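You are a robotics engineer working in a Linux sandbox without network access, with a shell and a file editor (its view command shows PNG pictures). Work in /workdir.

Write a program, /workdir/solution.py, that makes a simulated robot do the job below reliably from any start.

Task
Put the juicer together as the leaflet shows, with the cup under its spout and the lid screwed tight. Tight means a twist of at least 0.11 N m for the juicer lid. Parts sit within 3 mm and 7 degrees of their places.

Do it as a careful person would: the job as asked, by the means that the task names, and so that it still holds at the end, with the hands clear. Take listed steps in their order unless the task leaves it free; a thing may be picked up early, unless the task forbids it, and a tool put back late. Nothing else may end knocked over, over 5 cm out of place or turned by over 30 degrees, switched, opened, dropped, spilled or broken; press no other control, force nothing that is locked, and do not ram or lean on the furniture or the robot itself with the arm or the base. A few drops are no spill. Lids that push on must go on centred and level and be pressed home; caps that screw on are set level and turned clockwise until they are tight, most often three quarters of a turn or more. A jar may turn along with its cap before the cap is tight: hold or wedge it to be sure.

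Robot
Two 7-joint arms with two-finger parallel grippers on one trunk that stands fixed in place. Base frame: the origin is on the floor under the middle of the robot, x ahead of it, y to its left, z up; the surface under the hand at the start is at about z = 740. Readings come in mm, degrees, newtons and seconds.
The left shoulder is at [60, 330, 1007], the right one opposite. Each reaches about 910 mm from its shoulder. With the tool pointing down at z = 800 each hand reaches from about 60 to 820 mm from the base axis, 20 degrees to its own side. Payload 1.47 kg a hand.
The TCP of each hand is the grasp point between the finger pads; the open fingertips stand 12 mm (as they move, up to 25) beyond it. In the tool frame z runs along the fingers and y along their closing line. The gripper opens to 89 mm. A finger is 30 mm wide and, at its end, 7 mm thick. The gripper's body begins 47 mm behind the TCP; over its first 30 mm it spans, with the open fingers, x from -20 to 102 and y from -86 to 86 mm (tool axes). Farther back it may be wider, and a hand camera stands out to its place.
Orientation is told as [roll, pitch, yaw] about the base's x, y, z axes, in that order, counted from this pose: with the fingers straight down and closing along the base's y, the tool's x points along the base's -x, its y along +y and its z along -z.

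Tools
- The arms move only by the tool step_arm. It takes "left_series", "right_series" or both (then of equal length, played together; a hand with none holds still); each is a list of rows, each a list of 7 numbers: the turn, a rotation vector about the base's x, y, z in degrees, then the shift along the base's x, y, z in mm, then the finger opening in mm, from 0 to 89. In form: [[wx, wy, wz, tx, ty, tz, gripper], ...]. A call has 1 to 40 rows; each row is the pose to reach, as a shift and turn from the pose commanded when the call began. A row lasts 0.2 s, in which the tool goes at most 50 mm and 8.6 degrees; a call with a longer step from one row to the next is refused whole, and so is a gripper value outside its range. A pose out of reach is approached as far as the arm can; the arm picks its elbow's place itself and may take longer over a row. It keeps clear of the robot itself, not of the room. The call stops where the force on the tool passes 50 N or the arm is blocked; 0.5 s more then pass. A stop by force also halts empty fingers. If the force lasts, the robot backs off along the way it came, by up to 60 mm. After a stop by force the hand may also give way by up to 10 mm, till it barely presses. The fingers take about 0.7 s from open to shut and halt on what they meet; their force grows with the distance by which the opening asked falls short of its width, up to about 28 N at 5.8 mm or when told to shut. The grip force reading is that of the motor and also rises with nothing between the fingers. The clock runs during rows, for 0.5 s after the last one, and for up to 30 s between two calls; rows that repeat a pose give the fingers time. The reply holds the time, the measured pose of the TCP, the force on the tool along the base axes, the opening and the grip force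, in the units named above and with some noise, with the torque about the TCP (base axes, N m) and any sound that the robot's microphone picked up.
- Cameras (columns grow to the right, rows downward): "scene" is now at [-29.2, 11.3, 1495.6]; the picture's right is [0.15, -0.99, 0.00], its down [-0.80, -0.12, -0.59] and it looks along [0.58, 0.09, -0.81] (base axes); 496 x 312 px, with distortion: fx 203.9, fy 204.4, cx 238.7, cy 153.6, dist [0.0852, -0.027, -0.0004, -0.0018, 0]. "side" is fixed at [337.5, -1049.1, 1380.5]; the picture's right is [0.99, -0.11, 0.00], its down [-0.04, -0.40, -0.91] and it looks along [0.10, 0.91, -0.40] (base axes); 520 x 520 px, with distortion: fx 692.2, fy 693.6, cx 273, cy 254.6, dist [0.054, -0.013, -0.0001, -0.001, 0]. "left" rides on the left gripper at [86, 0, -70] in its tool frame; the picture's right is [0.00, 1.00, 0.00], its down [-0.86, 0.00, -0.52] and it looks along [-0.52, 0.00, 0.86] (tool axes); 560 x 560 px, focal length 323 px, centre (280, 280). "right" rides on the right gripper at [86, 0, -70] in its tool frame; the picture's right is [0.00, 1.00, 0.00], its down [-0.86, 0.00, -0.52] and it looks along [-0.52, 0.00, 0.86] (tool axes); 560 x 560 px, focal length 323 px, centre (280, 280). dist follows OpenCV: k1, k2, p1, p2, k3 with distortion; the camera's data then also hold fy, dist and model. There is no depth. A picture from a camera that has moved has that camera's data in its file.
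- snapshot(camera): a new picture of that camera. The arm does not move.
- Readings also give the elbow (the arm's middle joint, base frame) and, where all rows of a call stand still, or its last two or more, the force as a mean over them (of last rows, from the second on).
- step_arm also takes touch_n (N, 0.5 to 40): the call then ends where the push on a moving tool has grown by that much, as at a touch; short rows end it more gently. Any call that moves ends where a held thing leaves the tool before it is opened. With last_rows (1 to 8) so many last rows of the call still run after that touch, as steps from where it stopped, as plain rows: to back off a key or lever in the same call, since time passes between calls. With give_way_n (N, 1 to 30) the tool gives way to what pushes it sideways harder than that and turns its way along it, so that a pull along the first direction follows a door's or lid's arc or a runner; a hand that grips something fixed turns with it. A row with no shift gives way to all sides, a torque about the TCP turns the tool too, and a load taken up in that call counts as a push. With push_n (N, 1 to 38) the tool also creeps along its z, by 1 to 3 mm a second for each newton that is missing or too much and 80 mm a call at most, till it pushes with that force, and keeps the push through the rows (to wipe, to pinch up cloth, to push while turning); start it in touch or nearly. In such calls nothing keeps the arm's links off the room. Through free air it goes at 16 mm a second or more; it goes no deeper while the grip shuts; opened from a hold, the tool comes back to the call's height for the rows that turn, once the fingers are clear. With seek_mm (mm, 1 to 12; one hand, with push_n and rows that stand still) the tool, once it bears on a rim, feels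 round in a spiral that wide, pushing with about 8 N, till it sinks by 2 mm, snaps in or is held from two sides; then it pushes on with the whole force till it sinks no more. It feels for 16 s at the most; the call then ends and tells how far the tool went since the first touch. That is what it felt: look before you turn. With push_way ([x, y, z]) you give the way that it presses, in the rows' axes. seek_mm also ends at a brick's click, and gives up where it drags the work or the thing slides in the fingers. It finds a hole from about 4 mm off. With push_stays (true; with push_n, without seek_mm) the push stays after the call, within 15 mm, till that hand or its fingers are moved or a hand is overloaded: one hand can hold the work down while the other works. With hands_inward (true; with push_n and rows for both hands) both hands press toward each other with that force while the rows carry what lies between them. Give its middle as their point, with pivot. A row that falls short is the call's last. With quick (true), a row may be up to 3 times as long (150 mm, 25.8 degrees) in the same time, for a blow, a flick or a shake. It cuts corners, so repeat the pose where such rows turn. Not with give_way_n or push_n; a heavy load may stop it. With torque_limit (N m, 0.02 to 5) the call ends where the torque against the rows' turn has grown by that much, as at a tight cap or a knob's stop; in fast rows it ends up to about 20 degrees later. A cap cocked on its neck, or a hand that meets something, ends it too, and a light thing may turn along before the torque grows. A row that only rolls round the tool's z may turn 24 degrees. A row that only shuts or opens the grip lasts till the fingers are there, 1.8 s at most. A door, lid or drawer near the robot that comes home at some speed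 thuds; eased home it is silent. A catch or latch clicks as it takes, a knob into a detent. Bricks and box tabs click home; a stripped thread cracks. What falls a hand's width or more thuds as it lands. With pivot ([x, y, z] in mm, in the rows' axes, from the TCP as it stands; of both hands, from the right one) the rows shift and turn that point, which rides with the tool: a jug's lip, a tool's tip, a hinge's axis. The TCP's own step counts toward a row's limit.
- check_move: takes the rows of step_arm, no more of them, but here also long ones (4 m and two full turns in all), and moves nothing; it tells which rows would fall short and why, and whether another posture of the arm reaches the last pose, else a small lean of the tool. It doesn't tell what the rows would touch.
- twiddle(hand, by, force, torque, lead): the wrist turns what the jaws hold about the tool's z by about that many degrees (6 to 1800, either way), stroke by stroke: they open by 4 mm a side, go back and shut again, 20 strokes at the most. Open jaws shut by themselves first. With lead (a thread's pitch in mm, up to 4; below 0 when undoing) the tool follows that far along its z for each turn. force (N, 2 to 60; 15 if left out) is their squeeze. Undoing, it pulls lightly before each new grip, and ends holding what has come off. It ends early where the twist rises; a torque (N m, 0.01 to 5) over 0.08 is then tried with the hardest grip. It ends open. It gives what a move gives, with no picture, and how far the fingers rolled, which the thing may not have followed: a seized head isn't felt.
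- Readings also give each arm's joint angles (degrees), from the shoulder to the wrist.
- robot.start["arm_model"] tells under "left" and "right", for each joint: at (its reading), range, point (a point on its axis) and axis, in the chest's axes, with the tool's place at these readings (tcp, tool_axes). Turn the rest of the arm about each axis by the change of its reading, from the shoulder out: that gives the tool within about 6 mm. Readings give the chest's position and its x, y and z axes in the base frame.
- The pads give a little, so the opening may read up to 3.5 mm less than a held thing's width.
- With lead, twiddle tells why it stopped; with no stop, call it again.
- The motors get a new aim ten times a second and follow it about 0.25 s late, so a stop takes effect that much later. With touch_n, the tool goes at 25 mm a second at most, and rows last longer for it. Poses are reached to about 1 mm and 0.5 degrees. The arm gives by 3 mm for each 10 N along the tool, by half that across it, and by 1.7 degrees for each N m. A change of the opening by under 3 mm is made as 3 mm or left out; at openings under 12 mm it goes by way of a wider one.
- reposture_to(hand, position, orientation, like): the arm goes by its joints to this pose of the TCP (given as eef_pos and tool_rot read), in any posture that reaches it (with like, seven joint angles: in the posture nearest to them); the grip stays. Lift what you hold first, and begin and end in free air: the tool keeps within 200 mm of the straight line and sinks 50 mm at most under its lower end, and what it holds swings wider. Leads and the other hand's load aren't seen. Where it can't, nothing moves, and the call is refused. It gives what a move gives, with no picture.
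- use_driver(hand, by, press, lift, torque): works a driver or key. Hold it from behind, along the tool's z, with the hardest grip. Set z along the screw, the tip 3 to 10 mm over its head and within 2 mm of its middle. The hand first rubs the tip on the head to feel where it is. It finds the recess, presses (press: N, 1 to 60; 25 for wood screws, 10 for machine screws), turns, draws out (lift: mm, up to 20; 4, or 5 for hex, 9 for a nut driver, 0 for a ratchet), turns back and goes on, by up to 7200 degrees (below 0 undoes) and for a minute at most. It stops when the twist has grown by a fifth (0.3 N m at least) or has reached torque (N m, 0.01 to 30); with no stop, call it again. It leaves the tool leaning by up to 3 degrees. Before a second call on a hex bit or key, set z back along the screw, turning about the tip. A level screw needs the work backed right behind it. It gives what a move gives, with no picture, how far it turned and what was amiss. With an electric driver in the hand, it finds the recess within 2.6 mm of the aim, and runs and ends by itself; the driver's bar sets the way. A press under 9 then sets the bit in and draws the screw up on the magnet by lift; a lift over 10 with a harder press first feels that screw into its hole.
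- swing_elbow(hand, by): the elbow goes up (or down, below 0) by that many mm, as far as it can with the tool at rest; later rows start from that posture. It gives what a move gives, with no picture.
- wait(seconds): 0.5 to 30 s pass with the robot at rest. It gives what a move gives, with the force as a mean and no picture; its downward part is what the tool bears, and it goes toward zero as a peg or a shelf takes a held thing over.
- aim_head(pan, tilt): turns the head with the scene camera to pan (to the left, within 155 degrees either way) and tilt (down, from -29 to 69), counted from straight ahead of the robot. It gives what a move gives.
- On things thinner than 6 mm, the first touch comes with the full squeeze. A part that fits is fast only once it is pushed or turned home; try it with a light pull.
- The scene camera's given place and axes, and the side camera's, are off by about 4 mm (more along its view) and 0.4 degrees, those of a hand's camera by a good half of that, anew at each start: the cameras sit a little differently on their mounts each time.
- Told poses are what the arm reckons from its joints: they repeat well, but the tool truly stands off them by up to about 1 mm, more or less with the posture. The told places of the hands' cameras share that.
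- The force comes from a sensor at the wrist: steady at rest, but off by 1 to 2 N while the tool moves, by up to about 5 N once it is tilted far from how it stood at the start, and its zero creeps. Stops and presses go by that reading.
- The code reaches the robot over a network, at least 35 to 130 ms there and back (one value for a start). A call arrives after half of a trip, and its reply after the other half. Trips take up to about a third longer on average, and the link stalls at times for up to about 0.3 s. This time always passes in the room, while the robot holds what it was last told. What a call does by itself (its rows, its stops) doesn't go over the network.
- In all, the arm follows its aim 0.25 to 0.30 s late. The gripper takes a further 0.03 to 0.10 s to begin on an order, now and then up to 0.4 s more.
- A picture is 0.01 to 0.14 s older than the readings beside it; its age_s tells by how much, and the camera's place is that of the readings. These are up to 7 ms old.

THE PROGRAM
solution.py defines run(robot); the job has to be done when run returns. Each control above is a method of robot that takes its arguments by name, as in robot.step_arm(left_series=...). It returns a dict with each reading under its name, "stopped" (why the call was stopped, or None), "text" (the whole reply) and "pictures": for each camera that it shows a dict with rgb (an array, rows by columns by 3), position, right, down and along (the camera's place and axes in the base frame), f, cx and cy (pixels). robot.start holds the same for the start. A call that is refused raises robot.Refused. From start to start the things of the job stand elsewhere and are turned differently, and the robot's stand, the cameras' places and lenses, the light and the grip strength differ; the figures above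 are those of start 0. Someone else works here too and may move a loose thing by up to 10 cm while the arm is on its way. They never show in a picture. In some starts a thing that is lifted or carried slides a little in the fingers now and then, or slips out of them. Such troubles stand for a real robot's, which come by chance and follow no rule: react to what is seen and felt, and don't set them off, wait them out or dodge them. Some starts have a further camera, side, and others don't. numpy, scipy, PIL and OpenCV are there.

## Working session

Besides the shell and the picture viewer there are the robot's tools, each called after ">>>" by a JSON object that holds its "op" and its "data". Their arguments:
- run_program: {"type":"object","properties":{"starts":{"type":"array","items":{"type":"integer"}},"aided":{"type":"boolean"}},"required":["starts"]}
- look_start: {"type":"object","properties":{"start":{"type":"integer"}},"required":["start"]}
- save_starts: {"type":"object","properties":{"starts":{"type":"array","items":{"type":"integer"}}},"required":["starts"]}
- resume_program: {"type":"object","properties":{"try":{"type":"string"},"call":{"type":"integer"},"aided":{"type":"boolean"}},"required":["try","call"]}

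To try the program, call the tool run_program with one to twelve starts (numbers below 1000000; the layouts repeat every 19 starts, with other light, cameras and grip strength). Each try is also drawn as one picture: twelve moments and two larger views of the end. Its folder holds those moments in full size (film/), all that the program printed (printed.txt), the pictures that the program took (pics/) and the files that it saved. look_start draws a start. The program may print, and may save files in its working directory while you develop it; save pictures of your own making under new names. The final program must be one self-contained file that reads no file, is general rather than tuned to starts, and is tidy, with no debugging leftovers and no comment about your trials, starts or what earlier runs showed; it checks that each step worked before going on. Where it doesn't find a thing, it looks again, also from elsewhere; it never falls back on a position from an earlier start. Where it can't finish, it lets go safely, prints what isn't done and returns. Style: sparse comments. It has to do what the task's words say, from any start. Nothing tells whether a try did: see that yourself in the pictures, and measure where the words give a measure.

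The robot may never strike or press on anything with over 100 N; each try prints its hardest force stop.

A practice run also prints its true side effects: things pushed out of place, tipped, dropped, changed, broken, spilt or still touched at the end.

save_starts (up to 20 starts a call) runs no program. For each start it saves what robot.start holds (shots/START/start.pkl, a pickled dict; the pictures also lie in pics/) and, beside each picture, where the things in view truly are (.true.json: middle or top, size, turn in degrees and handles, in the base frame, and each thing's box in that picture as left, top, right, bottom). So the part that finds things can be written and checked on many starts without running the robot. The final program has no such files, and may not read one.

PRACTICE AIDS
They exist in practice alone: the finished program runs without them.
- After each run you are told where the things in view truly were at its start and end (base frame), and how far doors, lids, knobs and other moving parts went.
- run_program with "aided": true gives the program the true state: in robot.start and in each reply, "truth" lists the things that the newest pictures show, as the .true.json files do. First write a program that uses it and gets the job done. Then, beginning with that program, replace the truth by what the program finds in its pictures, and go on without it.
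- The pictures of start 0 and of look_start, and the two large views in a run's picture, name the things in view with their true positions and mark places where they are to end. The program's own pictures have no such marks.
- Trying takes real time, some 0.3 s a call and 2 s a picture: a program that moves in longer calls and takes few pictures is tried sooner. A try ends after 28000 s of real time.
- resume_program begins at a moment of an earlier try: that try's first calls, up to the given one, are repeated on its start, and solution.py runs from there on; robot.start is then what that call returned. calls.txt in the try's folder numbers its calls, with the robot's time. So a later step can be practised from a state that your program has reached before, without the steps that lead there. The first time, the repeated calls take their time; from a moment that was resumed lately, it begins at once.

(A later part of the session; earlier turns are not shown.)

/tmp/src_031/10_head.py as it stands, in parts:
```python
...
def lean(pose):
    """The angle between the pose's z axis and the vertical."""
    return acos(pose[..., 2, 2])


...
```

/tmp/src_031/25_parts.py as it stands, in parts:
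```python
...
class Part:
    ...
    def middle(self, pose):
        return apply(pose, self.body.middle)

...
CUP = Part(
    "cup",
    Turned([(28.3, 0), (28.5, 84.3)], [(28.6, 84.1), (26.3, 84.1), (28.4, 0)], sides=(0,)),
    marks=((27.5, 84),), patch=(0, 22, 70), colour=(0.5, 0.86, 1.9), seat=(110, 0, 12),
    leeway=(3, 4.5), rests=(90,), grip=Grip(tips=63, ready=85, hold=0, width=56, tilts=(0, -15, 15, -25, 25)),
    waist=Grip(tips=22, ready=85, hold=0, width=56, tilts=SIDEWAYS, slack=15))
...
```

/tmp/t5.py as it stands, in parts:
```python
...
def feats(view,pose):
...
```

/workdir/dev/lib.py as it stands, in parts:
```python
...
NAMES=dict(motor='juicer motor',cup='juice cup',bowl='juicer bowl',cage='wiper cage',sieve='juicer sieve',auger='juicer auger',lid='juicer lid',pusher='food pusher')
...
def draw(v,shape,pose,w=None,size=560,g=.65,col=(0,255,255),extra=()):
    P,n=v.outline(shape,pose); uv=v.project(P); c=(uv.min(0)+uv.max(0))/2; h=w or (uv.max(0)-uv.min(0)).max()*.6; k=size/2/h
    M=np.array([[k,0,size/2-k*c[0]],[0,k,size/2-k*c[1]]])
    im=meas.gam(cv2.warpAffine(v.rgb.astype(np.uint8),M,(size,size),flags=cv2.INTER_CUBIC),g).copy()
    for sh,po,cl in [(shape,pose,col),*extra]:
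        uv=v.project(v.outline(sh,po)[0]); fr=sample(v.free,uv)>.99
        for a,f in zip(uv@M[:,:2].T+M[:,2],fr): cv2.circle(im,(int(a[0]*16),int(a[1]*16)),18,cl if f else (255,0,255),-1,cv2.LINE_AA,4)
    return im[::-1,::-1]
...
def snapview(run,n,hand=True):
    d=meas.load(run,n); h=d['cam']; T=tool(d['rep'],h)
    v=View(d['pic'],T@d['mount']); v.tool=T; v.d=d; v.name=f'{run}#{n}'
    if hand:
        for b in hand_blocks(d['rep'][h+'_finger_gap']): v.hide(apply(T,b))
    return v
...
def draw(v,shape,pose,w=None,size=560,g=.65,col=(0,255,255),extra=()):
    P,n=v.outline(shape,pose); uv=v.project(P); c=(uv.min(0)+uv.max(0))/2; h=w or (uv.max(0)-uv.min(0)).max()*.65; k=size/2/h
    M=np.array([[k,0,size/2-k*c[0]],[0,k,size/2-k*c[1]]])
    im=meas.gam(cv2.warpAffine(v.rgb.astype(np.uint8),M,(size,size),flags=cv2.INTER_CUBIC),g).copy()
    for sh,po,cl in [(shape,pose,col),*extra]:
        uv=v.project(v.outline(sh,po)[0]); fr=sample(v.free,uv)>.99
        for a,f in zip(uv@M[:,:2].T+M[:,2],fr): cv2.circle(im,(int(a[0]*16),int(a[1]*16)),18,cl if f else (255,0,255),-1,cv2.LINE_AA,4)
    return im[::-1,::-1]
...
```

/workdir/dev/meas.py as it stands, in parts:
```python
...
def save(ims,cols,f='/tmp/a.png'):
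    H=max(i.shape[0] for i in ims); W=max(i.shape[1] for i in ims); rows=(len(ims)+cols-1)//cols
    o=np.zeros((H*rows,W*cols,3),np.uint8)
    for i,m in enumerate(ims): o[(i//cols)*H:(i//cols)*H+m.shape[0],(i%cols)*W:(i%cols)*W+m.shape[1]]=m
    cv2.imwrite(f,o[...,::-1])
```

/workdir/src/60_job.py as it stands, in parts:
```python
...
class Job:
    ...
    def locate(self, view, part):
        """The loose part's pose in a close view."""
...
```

```bash
cd /workdir && cat > /tmp/t13.py <<'P'
import runpy; globals().update(runpy.run_path('/tmp/t5.py',run_name='x'))
j=Job.__new__(Job); ims=[]
for r,n in (('022_start18',9),('022_start18',20),('022_start18',35),('026_start119',9),('026_start119',11)):
    v=snapview(r,n); w=v.d['where']['cup']; j.where={CUP:w}; q=j.locate(v,CUP); t=v.d['truth'][NAMES['cup']]
    print(r,n,'expected',CUP.middle(w),round(lean(w)),'true',t['centre'],t['tilt'],'got',CUP.middle(q),round(lean(q)),np.array(feats(v,q)))
    ims.append(draw(v,CUP.body,q,size=300))
Image.fromarray(np.hstack(ims)).save('/tmp/a.png')
P
python /tmp/t13.py; grep -E "cup" runs/026_start119/log.txt | cut -c1-150 | head; grep -A3 "PICK cup" runs/026_start119/log.txt | grep locate
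```

```text
022_start18 9 expected [336.17 149.54 782.15] 0 true [335.0, 153.0, 794.0] 0 got [339.47 144.97 782.15] 0 [ 1.   47.    0.37  0.79  0.4   0.45  0.67]
022_start18 20 expected [331.33 152.89 782.15] 0 true [335.0, 153.0, 794.0] 0 got [338.77 146.68 788.06] 180 [ 0.   47.    0.38  1.53  0.29  0.94  0.66]
022_start18 35 expected [334.62 154.47 782.15] 0 true [335.0, 153.0, 794.0] 0 got [334.83 154.15 782.15] 180 [ 0.   47.    0.19  0.39  0.19  0.16  0.58]
026_start119 9 expected [ 580.48 -240.13  782.15] 0 true [612.0, -285.0, 782.0] 0 got [ 600.32 -260.53  794.02] 5 [ 1.   23.    0.61  3.89  0.78  1.81  0.36]
026_start119 11 expected [ 611.19 -282.43  783.4 ] 3 true [612.0, -285.0, 782.0] 0 got [ 611.26 -285.63  783.41] 177 [ 0.   47.    0.54  5.81  0.51  3.41  0.83]
[20 46s] survey #4 cup [ 681. -291.  782.] err [ 2.2 -8.6  0.5] lean 0.0/0
[20 46s] PICK cup right yaw -120 tilt 0 beta 0 room 269 j [  4.  38.   0.  87.   0.  55. -56.]
[47 97s] PICK cup left yaw -85 tilt 25 beta 25 room 142 j [ 44.  58.   0.  59.  23.  46. 125.]
[53 113s]   ** TRUTH MOVED juice cup [580.0, -240.0, 782.0] -> [612.0, -284.0, 782.0] tilt 0 during step_arm pick_cup l [ 578. -210.  884.]
[55 114s] PICK cup right yaw -105 tilt 5 beta 0 room 336 j [  6.  26.   0. 104.   4.  53. -72.]
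[63 135s] PICK cup right yaw -115 tilt 3 beta 0 room 359 j [  4.  26.   0. 107.   4.  48. -63.]
[87 168s] PICK cup left yaw -85 tilt 25 beta 25 room 138 j [ 44.  58.   0.  58.  23.  47. 125.]
[28 71s]   locate #5 sup 0.70/160 err [-0.8  0.3  0.5] lean 0.0/0
[55 114s]   locate #9 sup 0.41/163 err [-11.7  24.5  12.4] lean 4.9/0
[63 135s]   locate #10 sup 0.59/162 err [-0.8  2.6  1.8] lean 2.6/0
[68 144s]   locate #11 sup 0.71/161 err [-0.4  2.9  1.8] lean 2.6/0
[71 146s]   locate #12 sup 0.61/161 err [-1.1  0.1  1.8] lean 2.6/0
[95 187s]   locate #15 sup 0.74/163 err [-0.6 -0.6  0.5] lean 0.0/0
[98 189s]   locate #16 sup 0.75/162 err [-0.6 -0.7  0.5] lean 0.0/0
```

View /tmp/a.png

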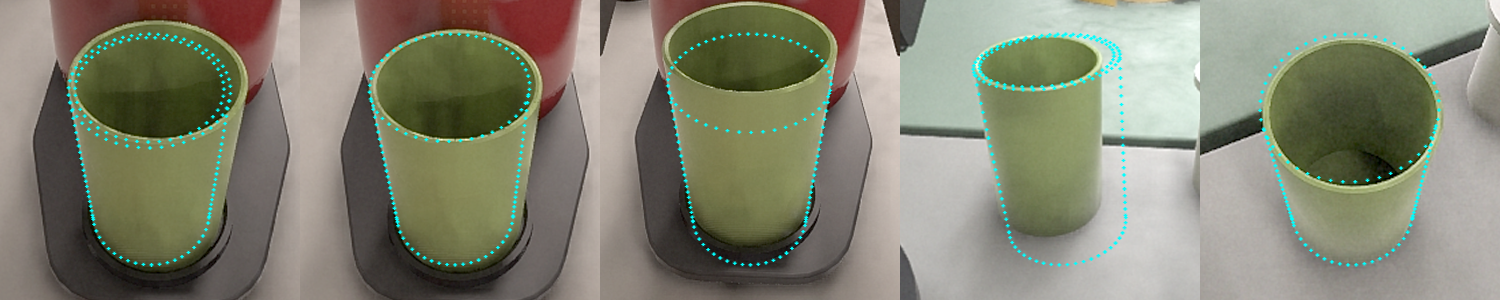

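```bash
cd /workdir && ls && cat build.sh && wc -l src/* && diff -r src /tmp/src_031; cat /tmp/t12.py
```

```text
build.sh
dev
pics
runs
shots
solution.py
src
start0
#!/bin/sh
cd /workdir
python - "$1" <<'P'
import glob,sys
s='\n\n'.join(open(f).read().rstrip('\n')+'\n' for f in sorted(glob.glob('src/*.py')))
if sys.argv[1]=='dev': s+=open('dev/hooks.py').read()
open('solution.py','w').write(s); compile(s,'s','exec'); print(len(s.split('\n')),'lines')
P
  132 src/10_head.py
  122 src/20_shapes.py
  135 src/25_parts.py
  137 src/30_vision.py
  146 src/35_find.py
  229 src/40_arm.py
  197 src/50_plan.py
  434 src/60_job.py
 1532 total
diff -r src/35_find.py /tmp/src_031/35_find.py
144,146c144
<     wall, within = (sample(view.tone, uv + k * rim) for k in (0.4, -1.2))
<     hollow = (weights * (np.abs(offsets) < 1))[plain].mean() > 0.45 or np.median(length(wall - within)[plain]) > 2
<     return facing if hollow else averted
---
>     return facing if (weights * (np.abs(offsets) < 1))[plain].mean() > 0.45 else averted
diff -r src/60_job.py /tmp/src_031/60_job.py
157c157
<             pose = view.best_of(part.shape, [expected], grid(span(8, 1), span(8, 1), span(4, 2)))
---
>             pose = view.best_of(part.shape, [expected], grid(span(8, 1), span(8, 1), [0]))
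199c199
<     def check_seat(self, view, part, leeway):
---
>     def check_seat(self, view, part):
211c211
<         if length(miss[:2]) > leeway[0] or abs(miss[2]) > leeway[1] or askew > 5:
---
>         if length(miss[:2]) > part.leeway[0] or abs(miss[2]) > part.leeway[1] or askew > 5:
352c352
<         return self.check_seat(arm.look(), part, part.leeway)
---
>         return self.check_seat(arm.look(), part)
412c412
<             if self.check_seat(view, CUP, leeway=(7, 7)):
---
>             if self.check_seat(view, CUP):
import runpy; globals().update(runpy.run_path('/tmp/t5.py',run_name='x'))
def pic(name):
    j=json.load(open(f'/workdir/runs/033_start1001/pics/{name}.json')); j['rgb']=np.array(Image.open(f'/workdir/runs/033_start1001/pics/{name}.png').convert('RGB')); return j
mount=camera_mount(pic('000_right')).pose; j=Job.__new__(Job)
for n in ('037_right','041_right','047_right','050_right','056_right'):
    p=pic(n); T=told(p)@inverse(CAMERA_MOUNT); v=View(p,T@mount)
    for b in hand_blocks(85): v.hide(apply(T,b))
    j.where={CUP:upright((603,-415,740))}; q=j.locate(v,CUP); print(n,q[:3,3],lean(q))
for n in ('124_left','134_right','137_right','194_left','197_left'):
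    v=picview('033_start1001',n); j.where={CUP:upright((376,66,740))}; q=j.locate(v,CUP); print(n,CUP.middle(q),lean(q))
bad=0;N=0
for d in sorted(glob.glob('/workdir/runs/02[2-9]*')+glob.glob('/workdir/runs/03[04]*')):
    r=d.split('/')[-1]
    for n in snaps(r,'pick_cup'):
        v=snapview(r,n)
        if v.d['load']: continue
        t=v.d['truth'][NAMES['cup']]; j.where={CUP:v.d['where']['cup']}
        try: q=j.locate(v,CUP)
        except Trouble: continue
        N+=1; e=length((CUP.middle(q)-t['centre'])[:2])
        if abs(lean(q)-t['tilt'])>20 or e>3: print(r,n,t['tilt'],round(lean(q)),round(e,1))
print(N)
```

```bash
cd /workdir && cat src/10_head.py src/20_shapes.py src/25_parts.py src/30_vision.py
```

```text
"""Assembles the slow juicer in the leaflet's order: cup, bowl, cage, sieve, auger, lid, pusher.

Lengths are in mm, angles in degrees, poses are 4 x 4 matrices in the base frame.
"""
from dataclasses import dataclass, replace
from functools import partial
from itertools import islice

import cv2
import numpy as np
from scipy.spatial.transform import Rotation

TABLE = 740.0
HANDS = ("left", "right")
ORIGIN = np.zeros(3)
UP = np.array([0.0, 0.0, 1.0])
TOOL_DOWN = np.diag([-1.0, 1.0, -1.0])


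class Trouble(Exception):
    """A step that did not work."""


# ---------------------------------------------------------------- vectors and poses

def sin(angle):
    return np.sin(np.radians(angle))


def cos(angle):
    return np.cos(np.radians(angle))


def acos(ratio):
    return np.degrees(np.arccos(np.clip(ratio, -1, 1)))


def atan(y, x):
    return np.degrees(np.arctan2(y, x))


def wrap(angle):
    return (angle + 180.0) % 360.0 - 180.0


def dot(a, b):
    return (a * b).sum(-1)


def length(vector):
    return np.linalg.norm(vector, axis=-1)


def unit(vector):
    return vector / (length(vector)[..., None] + 1e-9)


def across(vector, axis):
    return unit(vector - dot(vector, axis)[..., None] * axis)


def heading(angle):
    return np.stack([cos(angle), sin(angle), np.zeros_like(angle)], -1)


def bearing(vector):
    return atan(vector[..., 1], vector[..., 0])


def frame(position=ORIGIN, axes=np.eye(3)):
    pose = np.eye(4)
    pose[:3, :3], pose[:3, 3] = axes, position
    return pose


def turn(vector):
    return Rotation.from_rotvec(vector, degrees=True).as_matrix()


def turn_between(start, end):
    return Rotation.from_matrix(end[:3, :3] @ start[:3, :3].T).as_rotvec(degrees=True)


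def turn_about(point, vector):
    return frame(point, turn(vector)) @ frame(-point)


def upright(position, yaw=0.0):
    return frame(position, turn(yaw * UP))


def shifted(pose, by):
    pose = np.array(pose)
    pose[..., :3, 3] += by
    return pose


def at_height(pose, z):
    pose = np.array(pose)
    pose[..., 2, 3] = z
    return pose


def apply(pose, points):
    moved = np.asarray(points, float) @ np.swapaxes(pose[..., :3, :3], -1, -2)
    return moved + (pose[:3, 3] if pose.ndim == 2 else pose[..., None, :3, 3])


def inverse(pose):
    return np.linalg.inv(pose)


def lean(pose):
    """The angle between the pose's z axis and the vertical."""
    return acos(pose[..., 2, 2])


def apart(a, b):
    return length(a[:2, 3] - b[:2, 3])


def highest(array):
    return np.unravel_index(np.argmax(array), array.shape)


def grid(*axes):
    return np.stack(np.meshgrid(*axes, indexing="ij"), -1).reshape(-1, len(axes)).astype(float)


def span(half, step):
    n = int(round(half / step))
    return np.arange(-n, n + 1) * step
# ---------------------------------------------------------------- shapes
# A shape gives the edges that show from an eye in its own frame, as points and their tangents.

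def mirrored(segments):
    segments = np.reshape(segments, (-1, 2, 3))
    return np.vstack([segments, segments * [1, -1, 1]])


def circle(radius, z, count=None):
    angles = np.linspace(0, 360, count or int(16 + 1.2 * radius), endpoint=False)
    return radius * heading(angles) + z * UP, heading(angles + 90)


def line(start, end, spacing):
    count = max(2, int(length(end - start) / spacing))
    return np.linspace(start, end, 2 * count + 1)[1::2], np.tile(unit(end - start), (count, 1))


def joined(pieces):
    return tuple(np.vstack(column) for column in zip(*pieces))


class Wires:
    """Straight edges."""

    def __init__(self, segments, spacing):
        self.points, self.tangents = joined(line(start, end, spacing) for start, end in segments)

    def edges(self, eye):
        return self.points, self.tangents

    def covers(self, points, eye):
        return np.zeros(len(points), bool)


class Slab(Wires):
    """A convex plate, given by one half of its outline."""

    def __init__(self, corners, bottom, top, spacing):
        super().__init__(mirrored([[*a, 0, *b, 0] for a, b in zip(corners, corners[1:])]), spacing)
        self.bottom, self.top = bottom, top
        self.outward = np.cross(self.tangents, UP)
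        self.outward *= np.sign(dot(self.points - self.points.mean(0), self.outward))[:, None]

    def edges(self, eye):
        facing = dot(eye - self.points, self.outward)[:, None] > 0
        return self.points + np.where(facing, self.bottom, self.top) * UP, self.tangents


class Turned:
    """A body of revolution: its outer profile and its sharp rings as (radius, height) pairs.

    The sides are those stretches of the profile whose contour shows.
    """

    def __init__(self, profile, rings, sides=(), opaque=True):
        self.profile, self.sides, self.opaque = np.array(profile, float), sides, opaque
        self.radius, self.height = self.profile.max(0)
        self.middle, self.size = self.height / 2 * UP, np.hypot(self.radius, self.height / 2)
        self.rings = [circle(*ring) for ring in rings]
        self.cloud = np.vstack([circle(r, z, 24)[0] for r, z in self.profile])

    def covers(self, points, eye):
        """Whether the body stands between each of the points and the eye."""
        steps = np.linspace(2, length(points - self.middle) + self.size, 36, axis=1)
        rays = points[:, None] + steps[..., None] * unit(eye - points)[:, None]
        limit = np.interp(rays[..., 2], self.profile[:, 1], self.profile[:, 0] - 0.15, left=0, right=0)
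        return (length(rays[..., :2]) < limit).any(1)

    def contour(self, eye):
        """Lines along the sides where they turn away from the eye, and the arcs that join them."""
        grazing = {}
        for i in self.sides:
            (r0, z0), (r1, z1) = self.profile[i:i + 2]
            grazing[i] = acos((r0 + (r1 - r0) * (eye[2] - z0) / (z1 - z0)) / max(length(eye[:2]), 1.0))
            for way in (-1, 1) if 25 < grazing[i] < 155 else ():
                out = heading(bearing(eye) + way * grazing[i])
                yield line(r0 * out + z0 * UP, r1 * out + z1 * UP, 4)
            if i - 1 in grazing:
                points, tangents = circle(r0, z0)
                away = np.abs(wrap(bearing(points) - bearing(eye)))
                between = (away > grazing[i - 1]) & (away < grazing[i])
                yield points[between], tangents[between]

    def edges(self, eye):
        points, tangents = joined([*self.rings, *self.contour(eye)])
        shown = ~self.covers(points, eye) if self.opaque else slice(None)
        return points[shown], tangents[shown]


class Group:
    """Shapes that hide one another, each with its offset; screens only hide."""

    def __init__(self, members, screens=()):
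        self.members, self.screens = list(members), list(screens)

    def covers(self, points, eye, apart_from=None):
        covered = np.zeros(len(points), bool)
        for shape, offset in self.members + self.screens:
            if shape is not apart_from:
                covered |= shape.covers(points - offset, eye - offset)
        return covered

    def edges(self, eye):
        pieces = []
        for shape, offset in self.members:
            points, tangents = shape.edges(eye - offset)
            shown = ~self.covers(points + offset, eye, apart_from=shape)
            pieces.append((points[shown] + offset, tangents[shown]))
        return joined(pieces)


class Above:
    """The edges of a shape from some height up."""

    def __init__(self, shape, height):
        self.shape, self.height = shape, height

    def edges(self, eye):
        points, tangents = self.shape.edges(eye)
        shown = points[:, 2] >= self.height
        return points[shown], tangents[shown]
# ---------------------------------------------------------------- the juicer's parts

@dataclass(frozen=True)
class Grip:
    tips: float                 # height of the holding fingertips over the part's foot
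    ready: float                # openings: on the way in, as asked to hold, as read when holding
    hold: float
    width: float
    offset: float = 0.0         # of the TCP from the part's axis, along the closing line
    tilts: tuple = (0,)         # of the tool against the part's axis
    slack: float = 0.0          # the lean at which the part is let go, to right itself
    roll: float = 0.0           # of the closing line toward the part's axis
    aside: float = 0.0          # of tilted fingers, along their width and away from the axis

    @property
    def inside(self):
        return self.hold > self.ready


@dataclass(frozen=True, eq=False)
class Part:
    name: str
    body: Turned
    marks: tuple                # the rings that show best from above
    patch: tuple                # inner radius, outer radius and height of an evenly coloured area
    colour: tuple               # of that area against the table: brightness, red to green, green to blue
    seat: tuple = (0, 0, 0)     # its foot's place in the motor's frame
    sunk: float = 0.0           # how much of it is hidden there
    leeway: tuple = (4.5, 4.5)  # how far off it may seem there, sideways and in height
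    rests: tuple = ()           # the leans at which it lies when it has fallen over
    grip: Grip = None
    waist: Grip = None          # across its body, for when it lies on the table
    key: Slab = None            # what shows which way it is turned

    @property
    def shape(self):
        return Group([(self.body, ORIGIN), (self.key, ORIGIN)]) if self.key else self.body

    @property
    def key_shape(self):
        return Group([(self.key, ORIGIN)], screens=[(self.body, ORIGIN)])

    @property
    def top(self):
        return Above(self.shape, self.sunk)

    @property
    def cloud(self):
        return np.vstack([self.body.cloud, self.key.points + self.key.bottom * UP]) if self.key else self.body.cloud

    def middle(self, pose):
        return apply(pose, self.body.middle)

    def resting(self, pose, floor=TABLE):
        return shifted(pose, (floor - apply(pose, self.body.cloud)[:, 2].min()) * UP)

    def on_table(self, pose):
        return pose[2, 3] < self.resting(pose)[2, 3] + 5


SIDEWAYS = tuple(way * tilt for way in (-1, 1) for tilt in (60, 70, 80, 90, 105, 120, 135))

MOTOR = Part(
    "motor",
    Turned([(64, 12), (64, 40), (62.5, 75), (60, 100), (57.2, 111.5), (55.4, 120), (54.9, 131.5)],
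           [(54.9, 131.5), (49.1, 131.5), (55.5, 120), (57.3, 111.5), (64.2, 12.5)], sides=(0, 1, 2)),
    marks=((54.9, 131.5), (49.1, 131.5)), patch=(50, 54, 131), colour=(0.47, 0.99, 0.94),
    key=Slab([(-67.5, 0), (-67.5, 43), (-64.5, 55), (-55, 64.5), (-43, 67.3), (70, 67.3), (132, 45.8),
              (145, 37), (149.5, 24), (149.5, 0)], 1, 11.5, spacing=5))
CUP = Part(
    "cup",
    Turned([(28.3, 0), (28.5, 84.3)], [(28.6, 84.1), (26.3, 84.1), (28.4, 0)], sides=(0,)),
    marks=((27.5, 84),), patch=(0, 22, 70), colour=(0.5, 0.86, 1.9), seat=(110, 0, 12),
    leeway=(3, 4.5), rests=(90,), grip=Grip(tips=63, ready=85, hold=0, width=56, tilts=(0, -15, 15, -25, 25)),
    waist=Grip(tips=22, ready=85, hold=0, width=56, tilts=SIDEWAYS, slack=15))
BOWL = Part(
    "bowl",
    Turned([(47.8, 0), (56, 64), (56, 84)], [(56, 83.8), (52.8, 83.8), (45.2, 4.5), (47.8, 0.3)], sides=(0, 1),
           opaque=False),
    marks=((55.5, 84), (45.5, 4)), patch=(10, 50, 84), colour=(0.82, 0.96, 0.98), seat=(0, 0, 120),
    rests=(83,), grip=Grip(tips=66.5, ready=30, hold=0, width=4.8, offset=54.5),
    waist=Grip(tips=70, ready=89, hold=0, width=84, roll=90),
    key=Slab([(54, 7.7), (102.8, 7.7), (102.8, 0)], 5.5, 17, spacing=2))
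CAGE = Part(
    "cage",
    Turned([(42, 0), (49.3, 47), (49.3, 56)], [(49.3, 56), (45.3, 56), (45, 47.2), (39.7, 8.8), (39.7, 0.9)],
           opaque=False),
    marks=((49.3, 56), (45.3, 56)), patch=(46, 48.5, 56), colour=(1.05, 1.6, 1.55), seat=(0, 0, 125),
    sunk=40, rests=(81,), grip=Grip(tips=46, ready=54, hold=73, width=73))
SIEVE = Part(
    "sieve",
    Turned([(27.6, 0), (43.5, 59.9), (51.7, 60), (51.9, 67)], [(52, 66.6), (41.9, 66.7), (51.7, 60), (27.7, 0.9)],
           sides=(0,)),
    marks=((52, 66.6), (41.9, 66.7)), patch=(43, 51, 67), colour=(0.42, 1.0, 0.94), seat=(0, 0, 125),
    sunk=62, rests=(69,), grip=Grip(tips=53, ready=44, hold=63, width=63))
AUGER = Part(
    "auger",
    Turned([(21.5, 0), (26, 14), (27.8, 27), (25.5, 38), (20, 50), (7.9, 60.6), (7.8, 76)],
           [(7.8, 75.6), (8, 60.6), (21.5, 0)], sides=range(6)),
    marks=((28, 25), (7.2, 76)), patch=(0, 20, 35), colour=(0.47, 1.38, 1.4), seat=(0, 0, 129),
    leeway=(7, 9), rests=(80, 100, 118), grip=Grip(tips=62.5, ready=45, hold=0, width=16),
    waist=Grip(tips=13, ready=85, hold=0, width=55, tilts=SIDEWAYS, slack=20))
LID = Part(
    "lid",
    Turned([(60.3, 0), (60.5, 12), (24.3, 14), (24.3, 86.6)],
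           [(60.3, 0.1), (60.6, 11.5), (24.3, 86.4), (21.9, 86.6), (24.4, 14.2)], sides=(2,)),
    marks=((60.5, 6), (23.5, 86.5)), patch=(28, 58, 12), colour=(0.5, 1.0, 0.93), seat=(0, 0, 194),
    rests=(116,), grip=Grip(tips=55.3, ready=80, hold=0, width=48.8))
PUSHER = Part(
    "pusher",
    Turned([(20.1, 0), (20.1, 65.3), (26.1, 65.4), (26.1, 70.5), (10.9, 73), (10.9, 91)],
           [(20.2, 1), (26.2, 65.4), (26.1, 70.1), (11, 73), (11, 90.3)], sides=(0, 4)),
    marks=((26.1, 68), (11, 90)), patch=(0, 24, 70), colour=(1.5, 1.02, 0.98), seat=(0, 0, 215),
    sunk=62, rests=(85,), grip=Grip(tips=75.5, ready=50, hold=0, width=22, tilts=(0, -10, 10, -20, 20)),
    waist=Grip(tips=18, ready=70, hold=0, width=40, tilts=SIDEWAYS, slack=10))
STEPS = (CUP, BOWL, CAGE, SIEVE, AUGER, LID, PUSHER)
THINGS = (MOTOR, *STEPS)
LOOSE_TOP = TABLE + max(part.body.height for part in STEPS)
FALLEN = 50.0

# An auger that falls into the sieve can stay with its foot on the drive and its shaft on the rim.
WEDGED = frame((6, 0, 55.5), turn((0, 64, 0))) @ frame(-AUGER.body.middle)
SHAFT_END = Grip(tips=61, ready=26, hold=0, width=16, tilts=(-33, 33, -39, 39), aside=15)


def is_wedged(part, pose):
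    return part is AUGER and lean(pose) > FALLEN and pose[2, 3] > LOOSE_TOP


OPEN_FINGERS = Wires(mirrored([
    [15.7, -52.4, -30.9, 15.6, -52.4, -10.2], [16.7, -50.7, -7.5, 16.7, -50.7, 6.1],
    [16.9, -50.1, 8.1, 16.9, -45.5, 8.2], [11.0, -44.0, 9.8, -11.1, -43.9, 9.4],
    [-14.2, -44.3, 5.5, -14.5, -44.4, -26.3], [18.0, -54.2, -31.4, 17.6, -51.3, -30.4],
    [19.6, -56.6, -38.4, 19.3, -55.6, -34.9]]), spacing=1.2)
CAMERA_MOUNT = frame((85.66, 0, -70.43), turn((0, -31.14, 0)) @ turn((0, 0, 90)))
# ---------------------------------------------------------------- fitting shapes to pictures

def sample(image, uv):
    flat = uv.reshape(-1, 2).astype(np.float32)
    count = len(flat)
    flat = np.resize(flat, (count // 1024 + 1, 1024, 2))
    values = cv2.remap(image, flat, None, cv2.INTER_LINEAR)
    return values.reshape(-1, *image.shape[2:])[:count].reshape(uv.shape[:-1] + image.shape[2:])


def gradients(image):
    return cv2.Sobel(image, cv2.CV_32F, 1, 0, scale=0.125), cv2.Sobel(image, cv2.CV_32F, 0, 1, scale=0.125)


def grain(gx, gy, faint):
    """The direction across edges as the cosine and sine of its doubled angle, fading out on plain ground."""
    xx, yy, xy = dot(gx, gx), dot(gy, gy), dot(gx, gy)
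    return np.dstack([xx - yy, 2 * xy]) / (xx + yy + faint ** 2)[..., None]


@dataclass
class Fit:
    pose: np.ndarray
    support: float              # the share of the edge points in view that lie on an edge
    count: int                  # edge points in view


def best_fit(fits):
    return max(fits, key=lambda fit: fit.support)


class View:
    """A hand camera's picture with its pose and the pixels that the hand leaves free."""

    def __init__(self, picture, camera):
        self.camera, self.eye = camera, camera[:3, 3]
        self.focal = picture["f"]
        self.centre = np.array([picture["cx"], picture["cy"]])
        self.rgb = np.asarray(picture["rgb"], np.float32)
        self.tone = cv2.GaussianBlur(np.sqrt(self.rgb + 4), (0, 0), 0.9)
        self.gx, self.gy = gradients(self.tone)
        self.faint = 3 * max(float(np.percentile(np.hypot(length(self.gx), length(self.gy)), 30)), 0.015)
        self.grain = grain(self.gx, self.gy, self.faint)
        self.free = np.zeros(self.rgb.shape[:2], np.float32)
        self.free[4:-4, 4:-4] = 1

    def project(self, points):
        q = (points - self.eye) @ self.camera[:3, :3]
        return self.centre + self.focal * q[..., :2] / np.maximum(q[..., 2:], 1.0)

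    def hide(self, points):
        hull = cv2.convexHull(np.clip(self.project(points), -3000, 3000).astype(np.int32))
        cv2.fillConvexPoly(self.free, hull, 0)

    def outline(self, shape, pose):
        """The shape's edges that this camera can see: points, and their normals in the picture."""
        points, tangents = shape.edges(apply(inverse(pose), self.eye))
        points = apply(pose, points)
        along = unit(self.project(points + 0.2 * tangents @ pose[:3, :3].T) - self.project(points))
        return points, along[:, ::-1] * [1, -1]

    def slope(self, uv, normal):
        return sample(self.gx, uv) * normal[..., :1] + sample(self.gy, uv) * normal[..., 1:]

    def nearest_edges(self, uv, normal, reach):
        """For each point, the offset along its normal to the likeliest edge, and a weight."""
        steps = span(reach + 1, 0.5)
        scan = uv[:, None] + steps[:, None] * normal[:, None]
        along = (normal[:, ::-1] * [1, -1])[:, None]
        size = length(sum(self.slope(scan + k * along, normal[:, None]) for k in (-2, 0, 2)) / 3)
        before, here, after = size[:, :-2], size[:, 1:-1], size[:, 2:]
        clear = here ** 2 / (here ** 2 + self.faint ** 2)
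        merit = ((here > before) & (here >= after)) * clear * here ** 0.3 * np.exp(-2 * (steps[1:-1] / reach) ** 2)
        pick = np.arange(len(uv)), merit.argmax(1)
        bend = np.minimum(before[pick] - 2 * here[pick] + after[pick], -1e-9)
        offset = steps[1:-1][pick[1]] + np.clip(0.25 * (before[pick] - after[pick]) / bend, -0.25, 0.25)
        return offset, clear[pick] * (merit[pick] > 0) * (sample(self.free, uv) > 0.99)

    def agreement(self, shape, poses, shifts, blur):
        """How well the picture's edges run along the shape's, for each pose and shift."""
        field = np.dstack([self.grain * self.free[..., None], self.free])
        if blur:
            field = cv2.GaussianBlur(field, (0, 0), blur * self.focal / length(poses[0][:3, 3] - self.eye))
        scores = []
        for pose in poses:
            points, normal = self.outline(shape, pose)
            stride = max(1, len(points) // (70 if blur else 130))
            x, y = normal[::stride].T
            seen = sample(field, self.project(points[::stride] + shifts[:, None]))
            scores.append((seen[..., 0] @ (x * x - y * y) + seen[..., 1] @ (2 * x * y)) / (seen[..., 2].sum(1) + 20))
        return np.array(scores)

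    def ranked(self, shape, poses, shifts, blur=0.0):
        """Each pose with its best shift, the best first."""
        scores = self.agreement(shape, poses, shifts, blur)
        return [shifted(poses[i], shifts[scores[i].argmax()]) for i in np.argsort(-scores.max(1))]

    def best_of(self, shape, poses, shifts, blur=0.0):
        return self.ranked(shape, poses, shifts, blur)[0]

    def refine(self, shape, pose, spread, prior=None, pivot=ORIGIN, reaches=(4, 3, 2, 2, 1.5, 1.5)):
        """Fits the pose to the edges; spread is the room for the pivot's three shifts and three turns."""
        prior = pose if prior is None else prior
        stiffness = np.diag(1 / np.maximum(spread, 1e-4) ** 2)
        for reach in reaches:
            centre = apply(pose, pivot)
            points, normal = self.outline(shape, pose)
            uv = self.project(points)
            offsets, weights = self.nearest_edges(uv, normal, reach)
            pull = np.stack([dot(self.project(points + 0.1 * e) - uv, normal) / 0.1 for e in np.eye(3)], 1)
            rows = np.hstack([pull, np.radians(np.cross(points - centre, pull))])
            drift = np.concatenate([centre - apply(prior, pivot), turn_between(prior, pose)])
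            step = np.zeros(6)
            for _ in range(3):
                w = weights / (1 + ((offsets - rows @ step) / (0.3 * reach)) ** 2)
                step = np.linalg.solve(rows.T * w @ rows + stiffness, rows.T @ (w * offsets) - stiffness @ drift)
            pose = shifted(turn_about(centre, step[3:]) @ pose, step[:3])
        count = int((sample(self.free, uv) > 0.99).sum())
        return Fit(pose, float(weights[np.abs(offsets - rows @ step) < 1.0].sum() / max(count, 1)), count)

    def likeness(self, points, colour):
        """How near the picture comes to the colour at the points, from 0 to 1."""
        uv = self.project(points)
        rgb = (sample(self.rgb, uv) + 2) / (np.median(self.rgb[::4, ::4][self.free[::4, ::4] > 0], axis=0) + 2)
        seen = np.stack([rgb.mean(-1), rgb[..., 0] / rgb[..., 1], rgb[..., 1] / rgb[..., 2]], -1)
        vivid = length(np.log(colour[1:]))
        off = np.log(seen / colour) / [0.4 + 0.5 * vivid, 0.17, 0.25]
        return np.float32(np.exp(-0.5 * dot(off, off))) * sample(self.free, uv)


def camera_mount(picture):
    """The hand camera's pose in the tool frame, from where the open fingers show in its picture."""
    view = View(picture, CAMERA_MOUNT)
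    shifts = grid(span(5, 0.5), span(5, 0.5), span(11, 1)) @ CAMERA_MOUNT[:3, :3].T
    fit = view.refine(OPEN_FINGERS, view.best_of(OPEN_FINGERS, [np.eye(4)], shifts), [2, 2, 2, 0.2, 0.2, 0.2],
                      prior=np.eye(4), pivot=view.eye)
    return replace(fit, pose=inverse(fit.pose) @ CAMERA_MOUNT)
```

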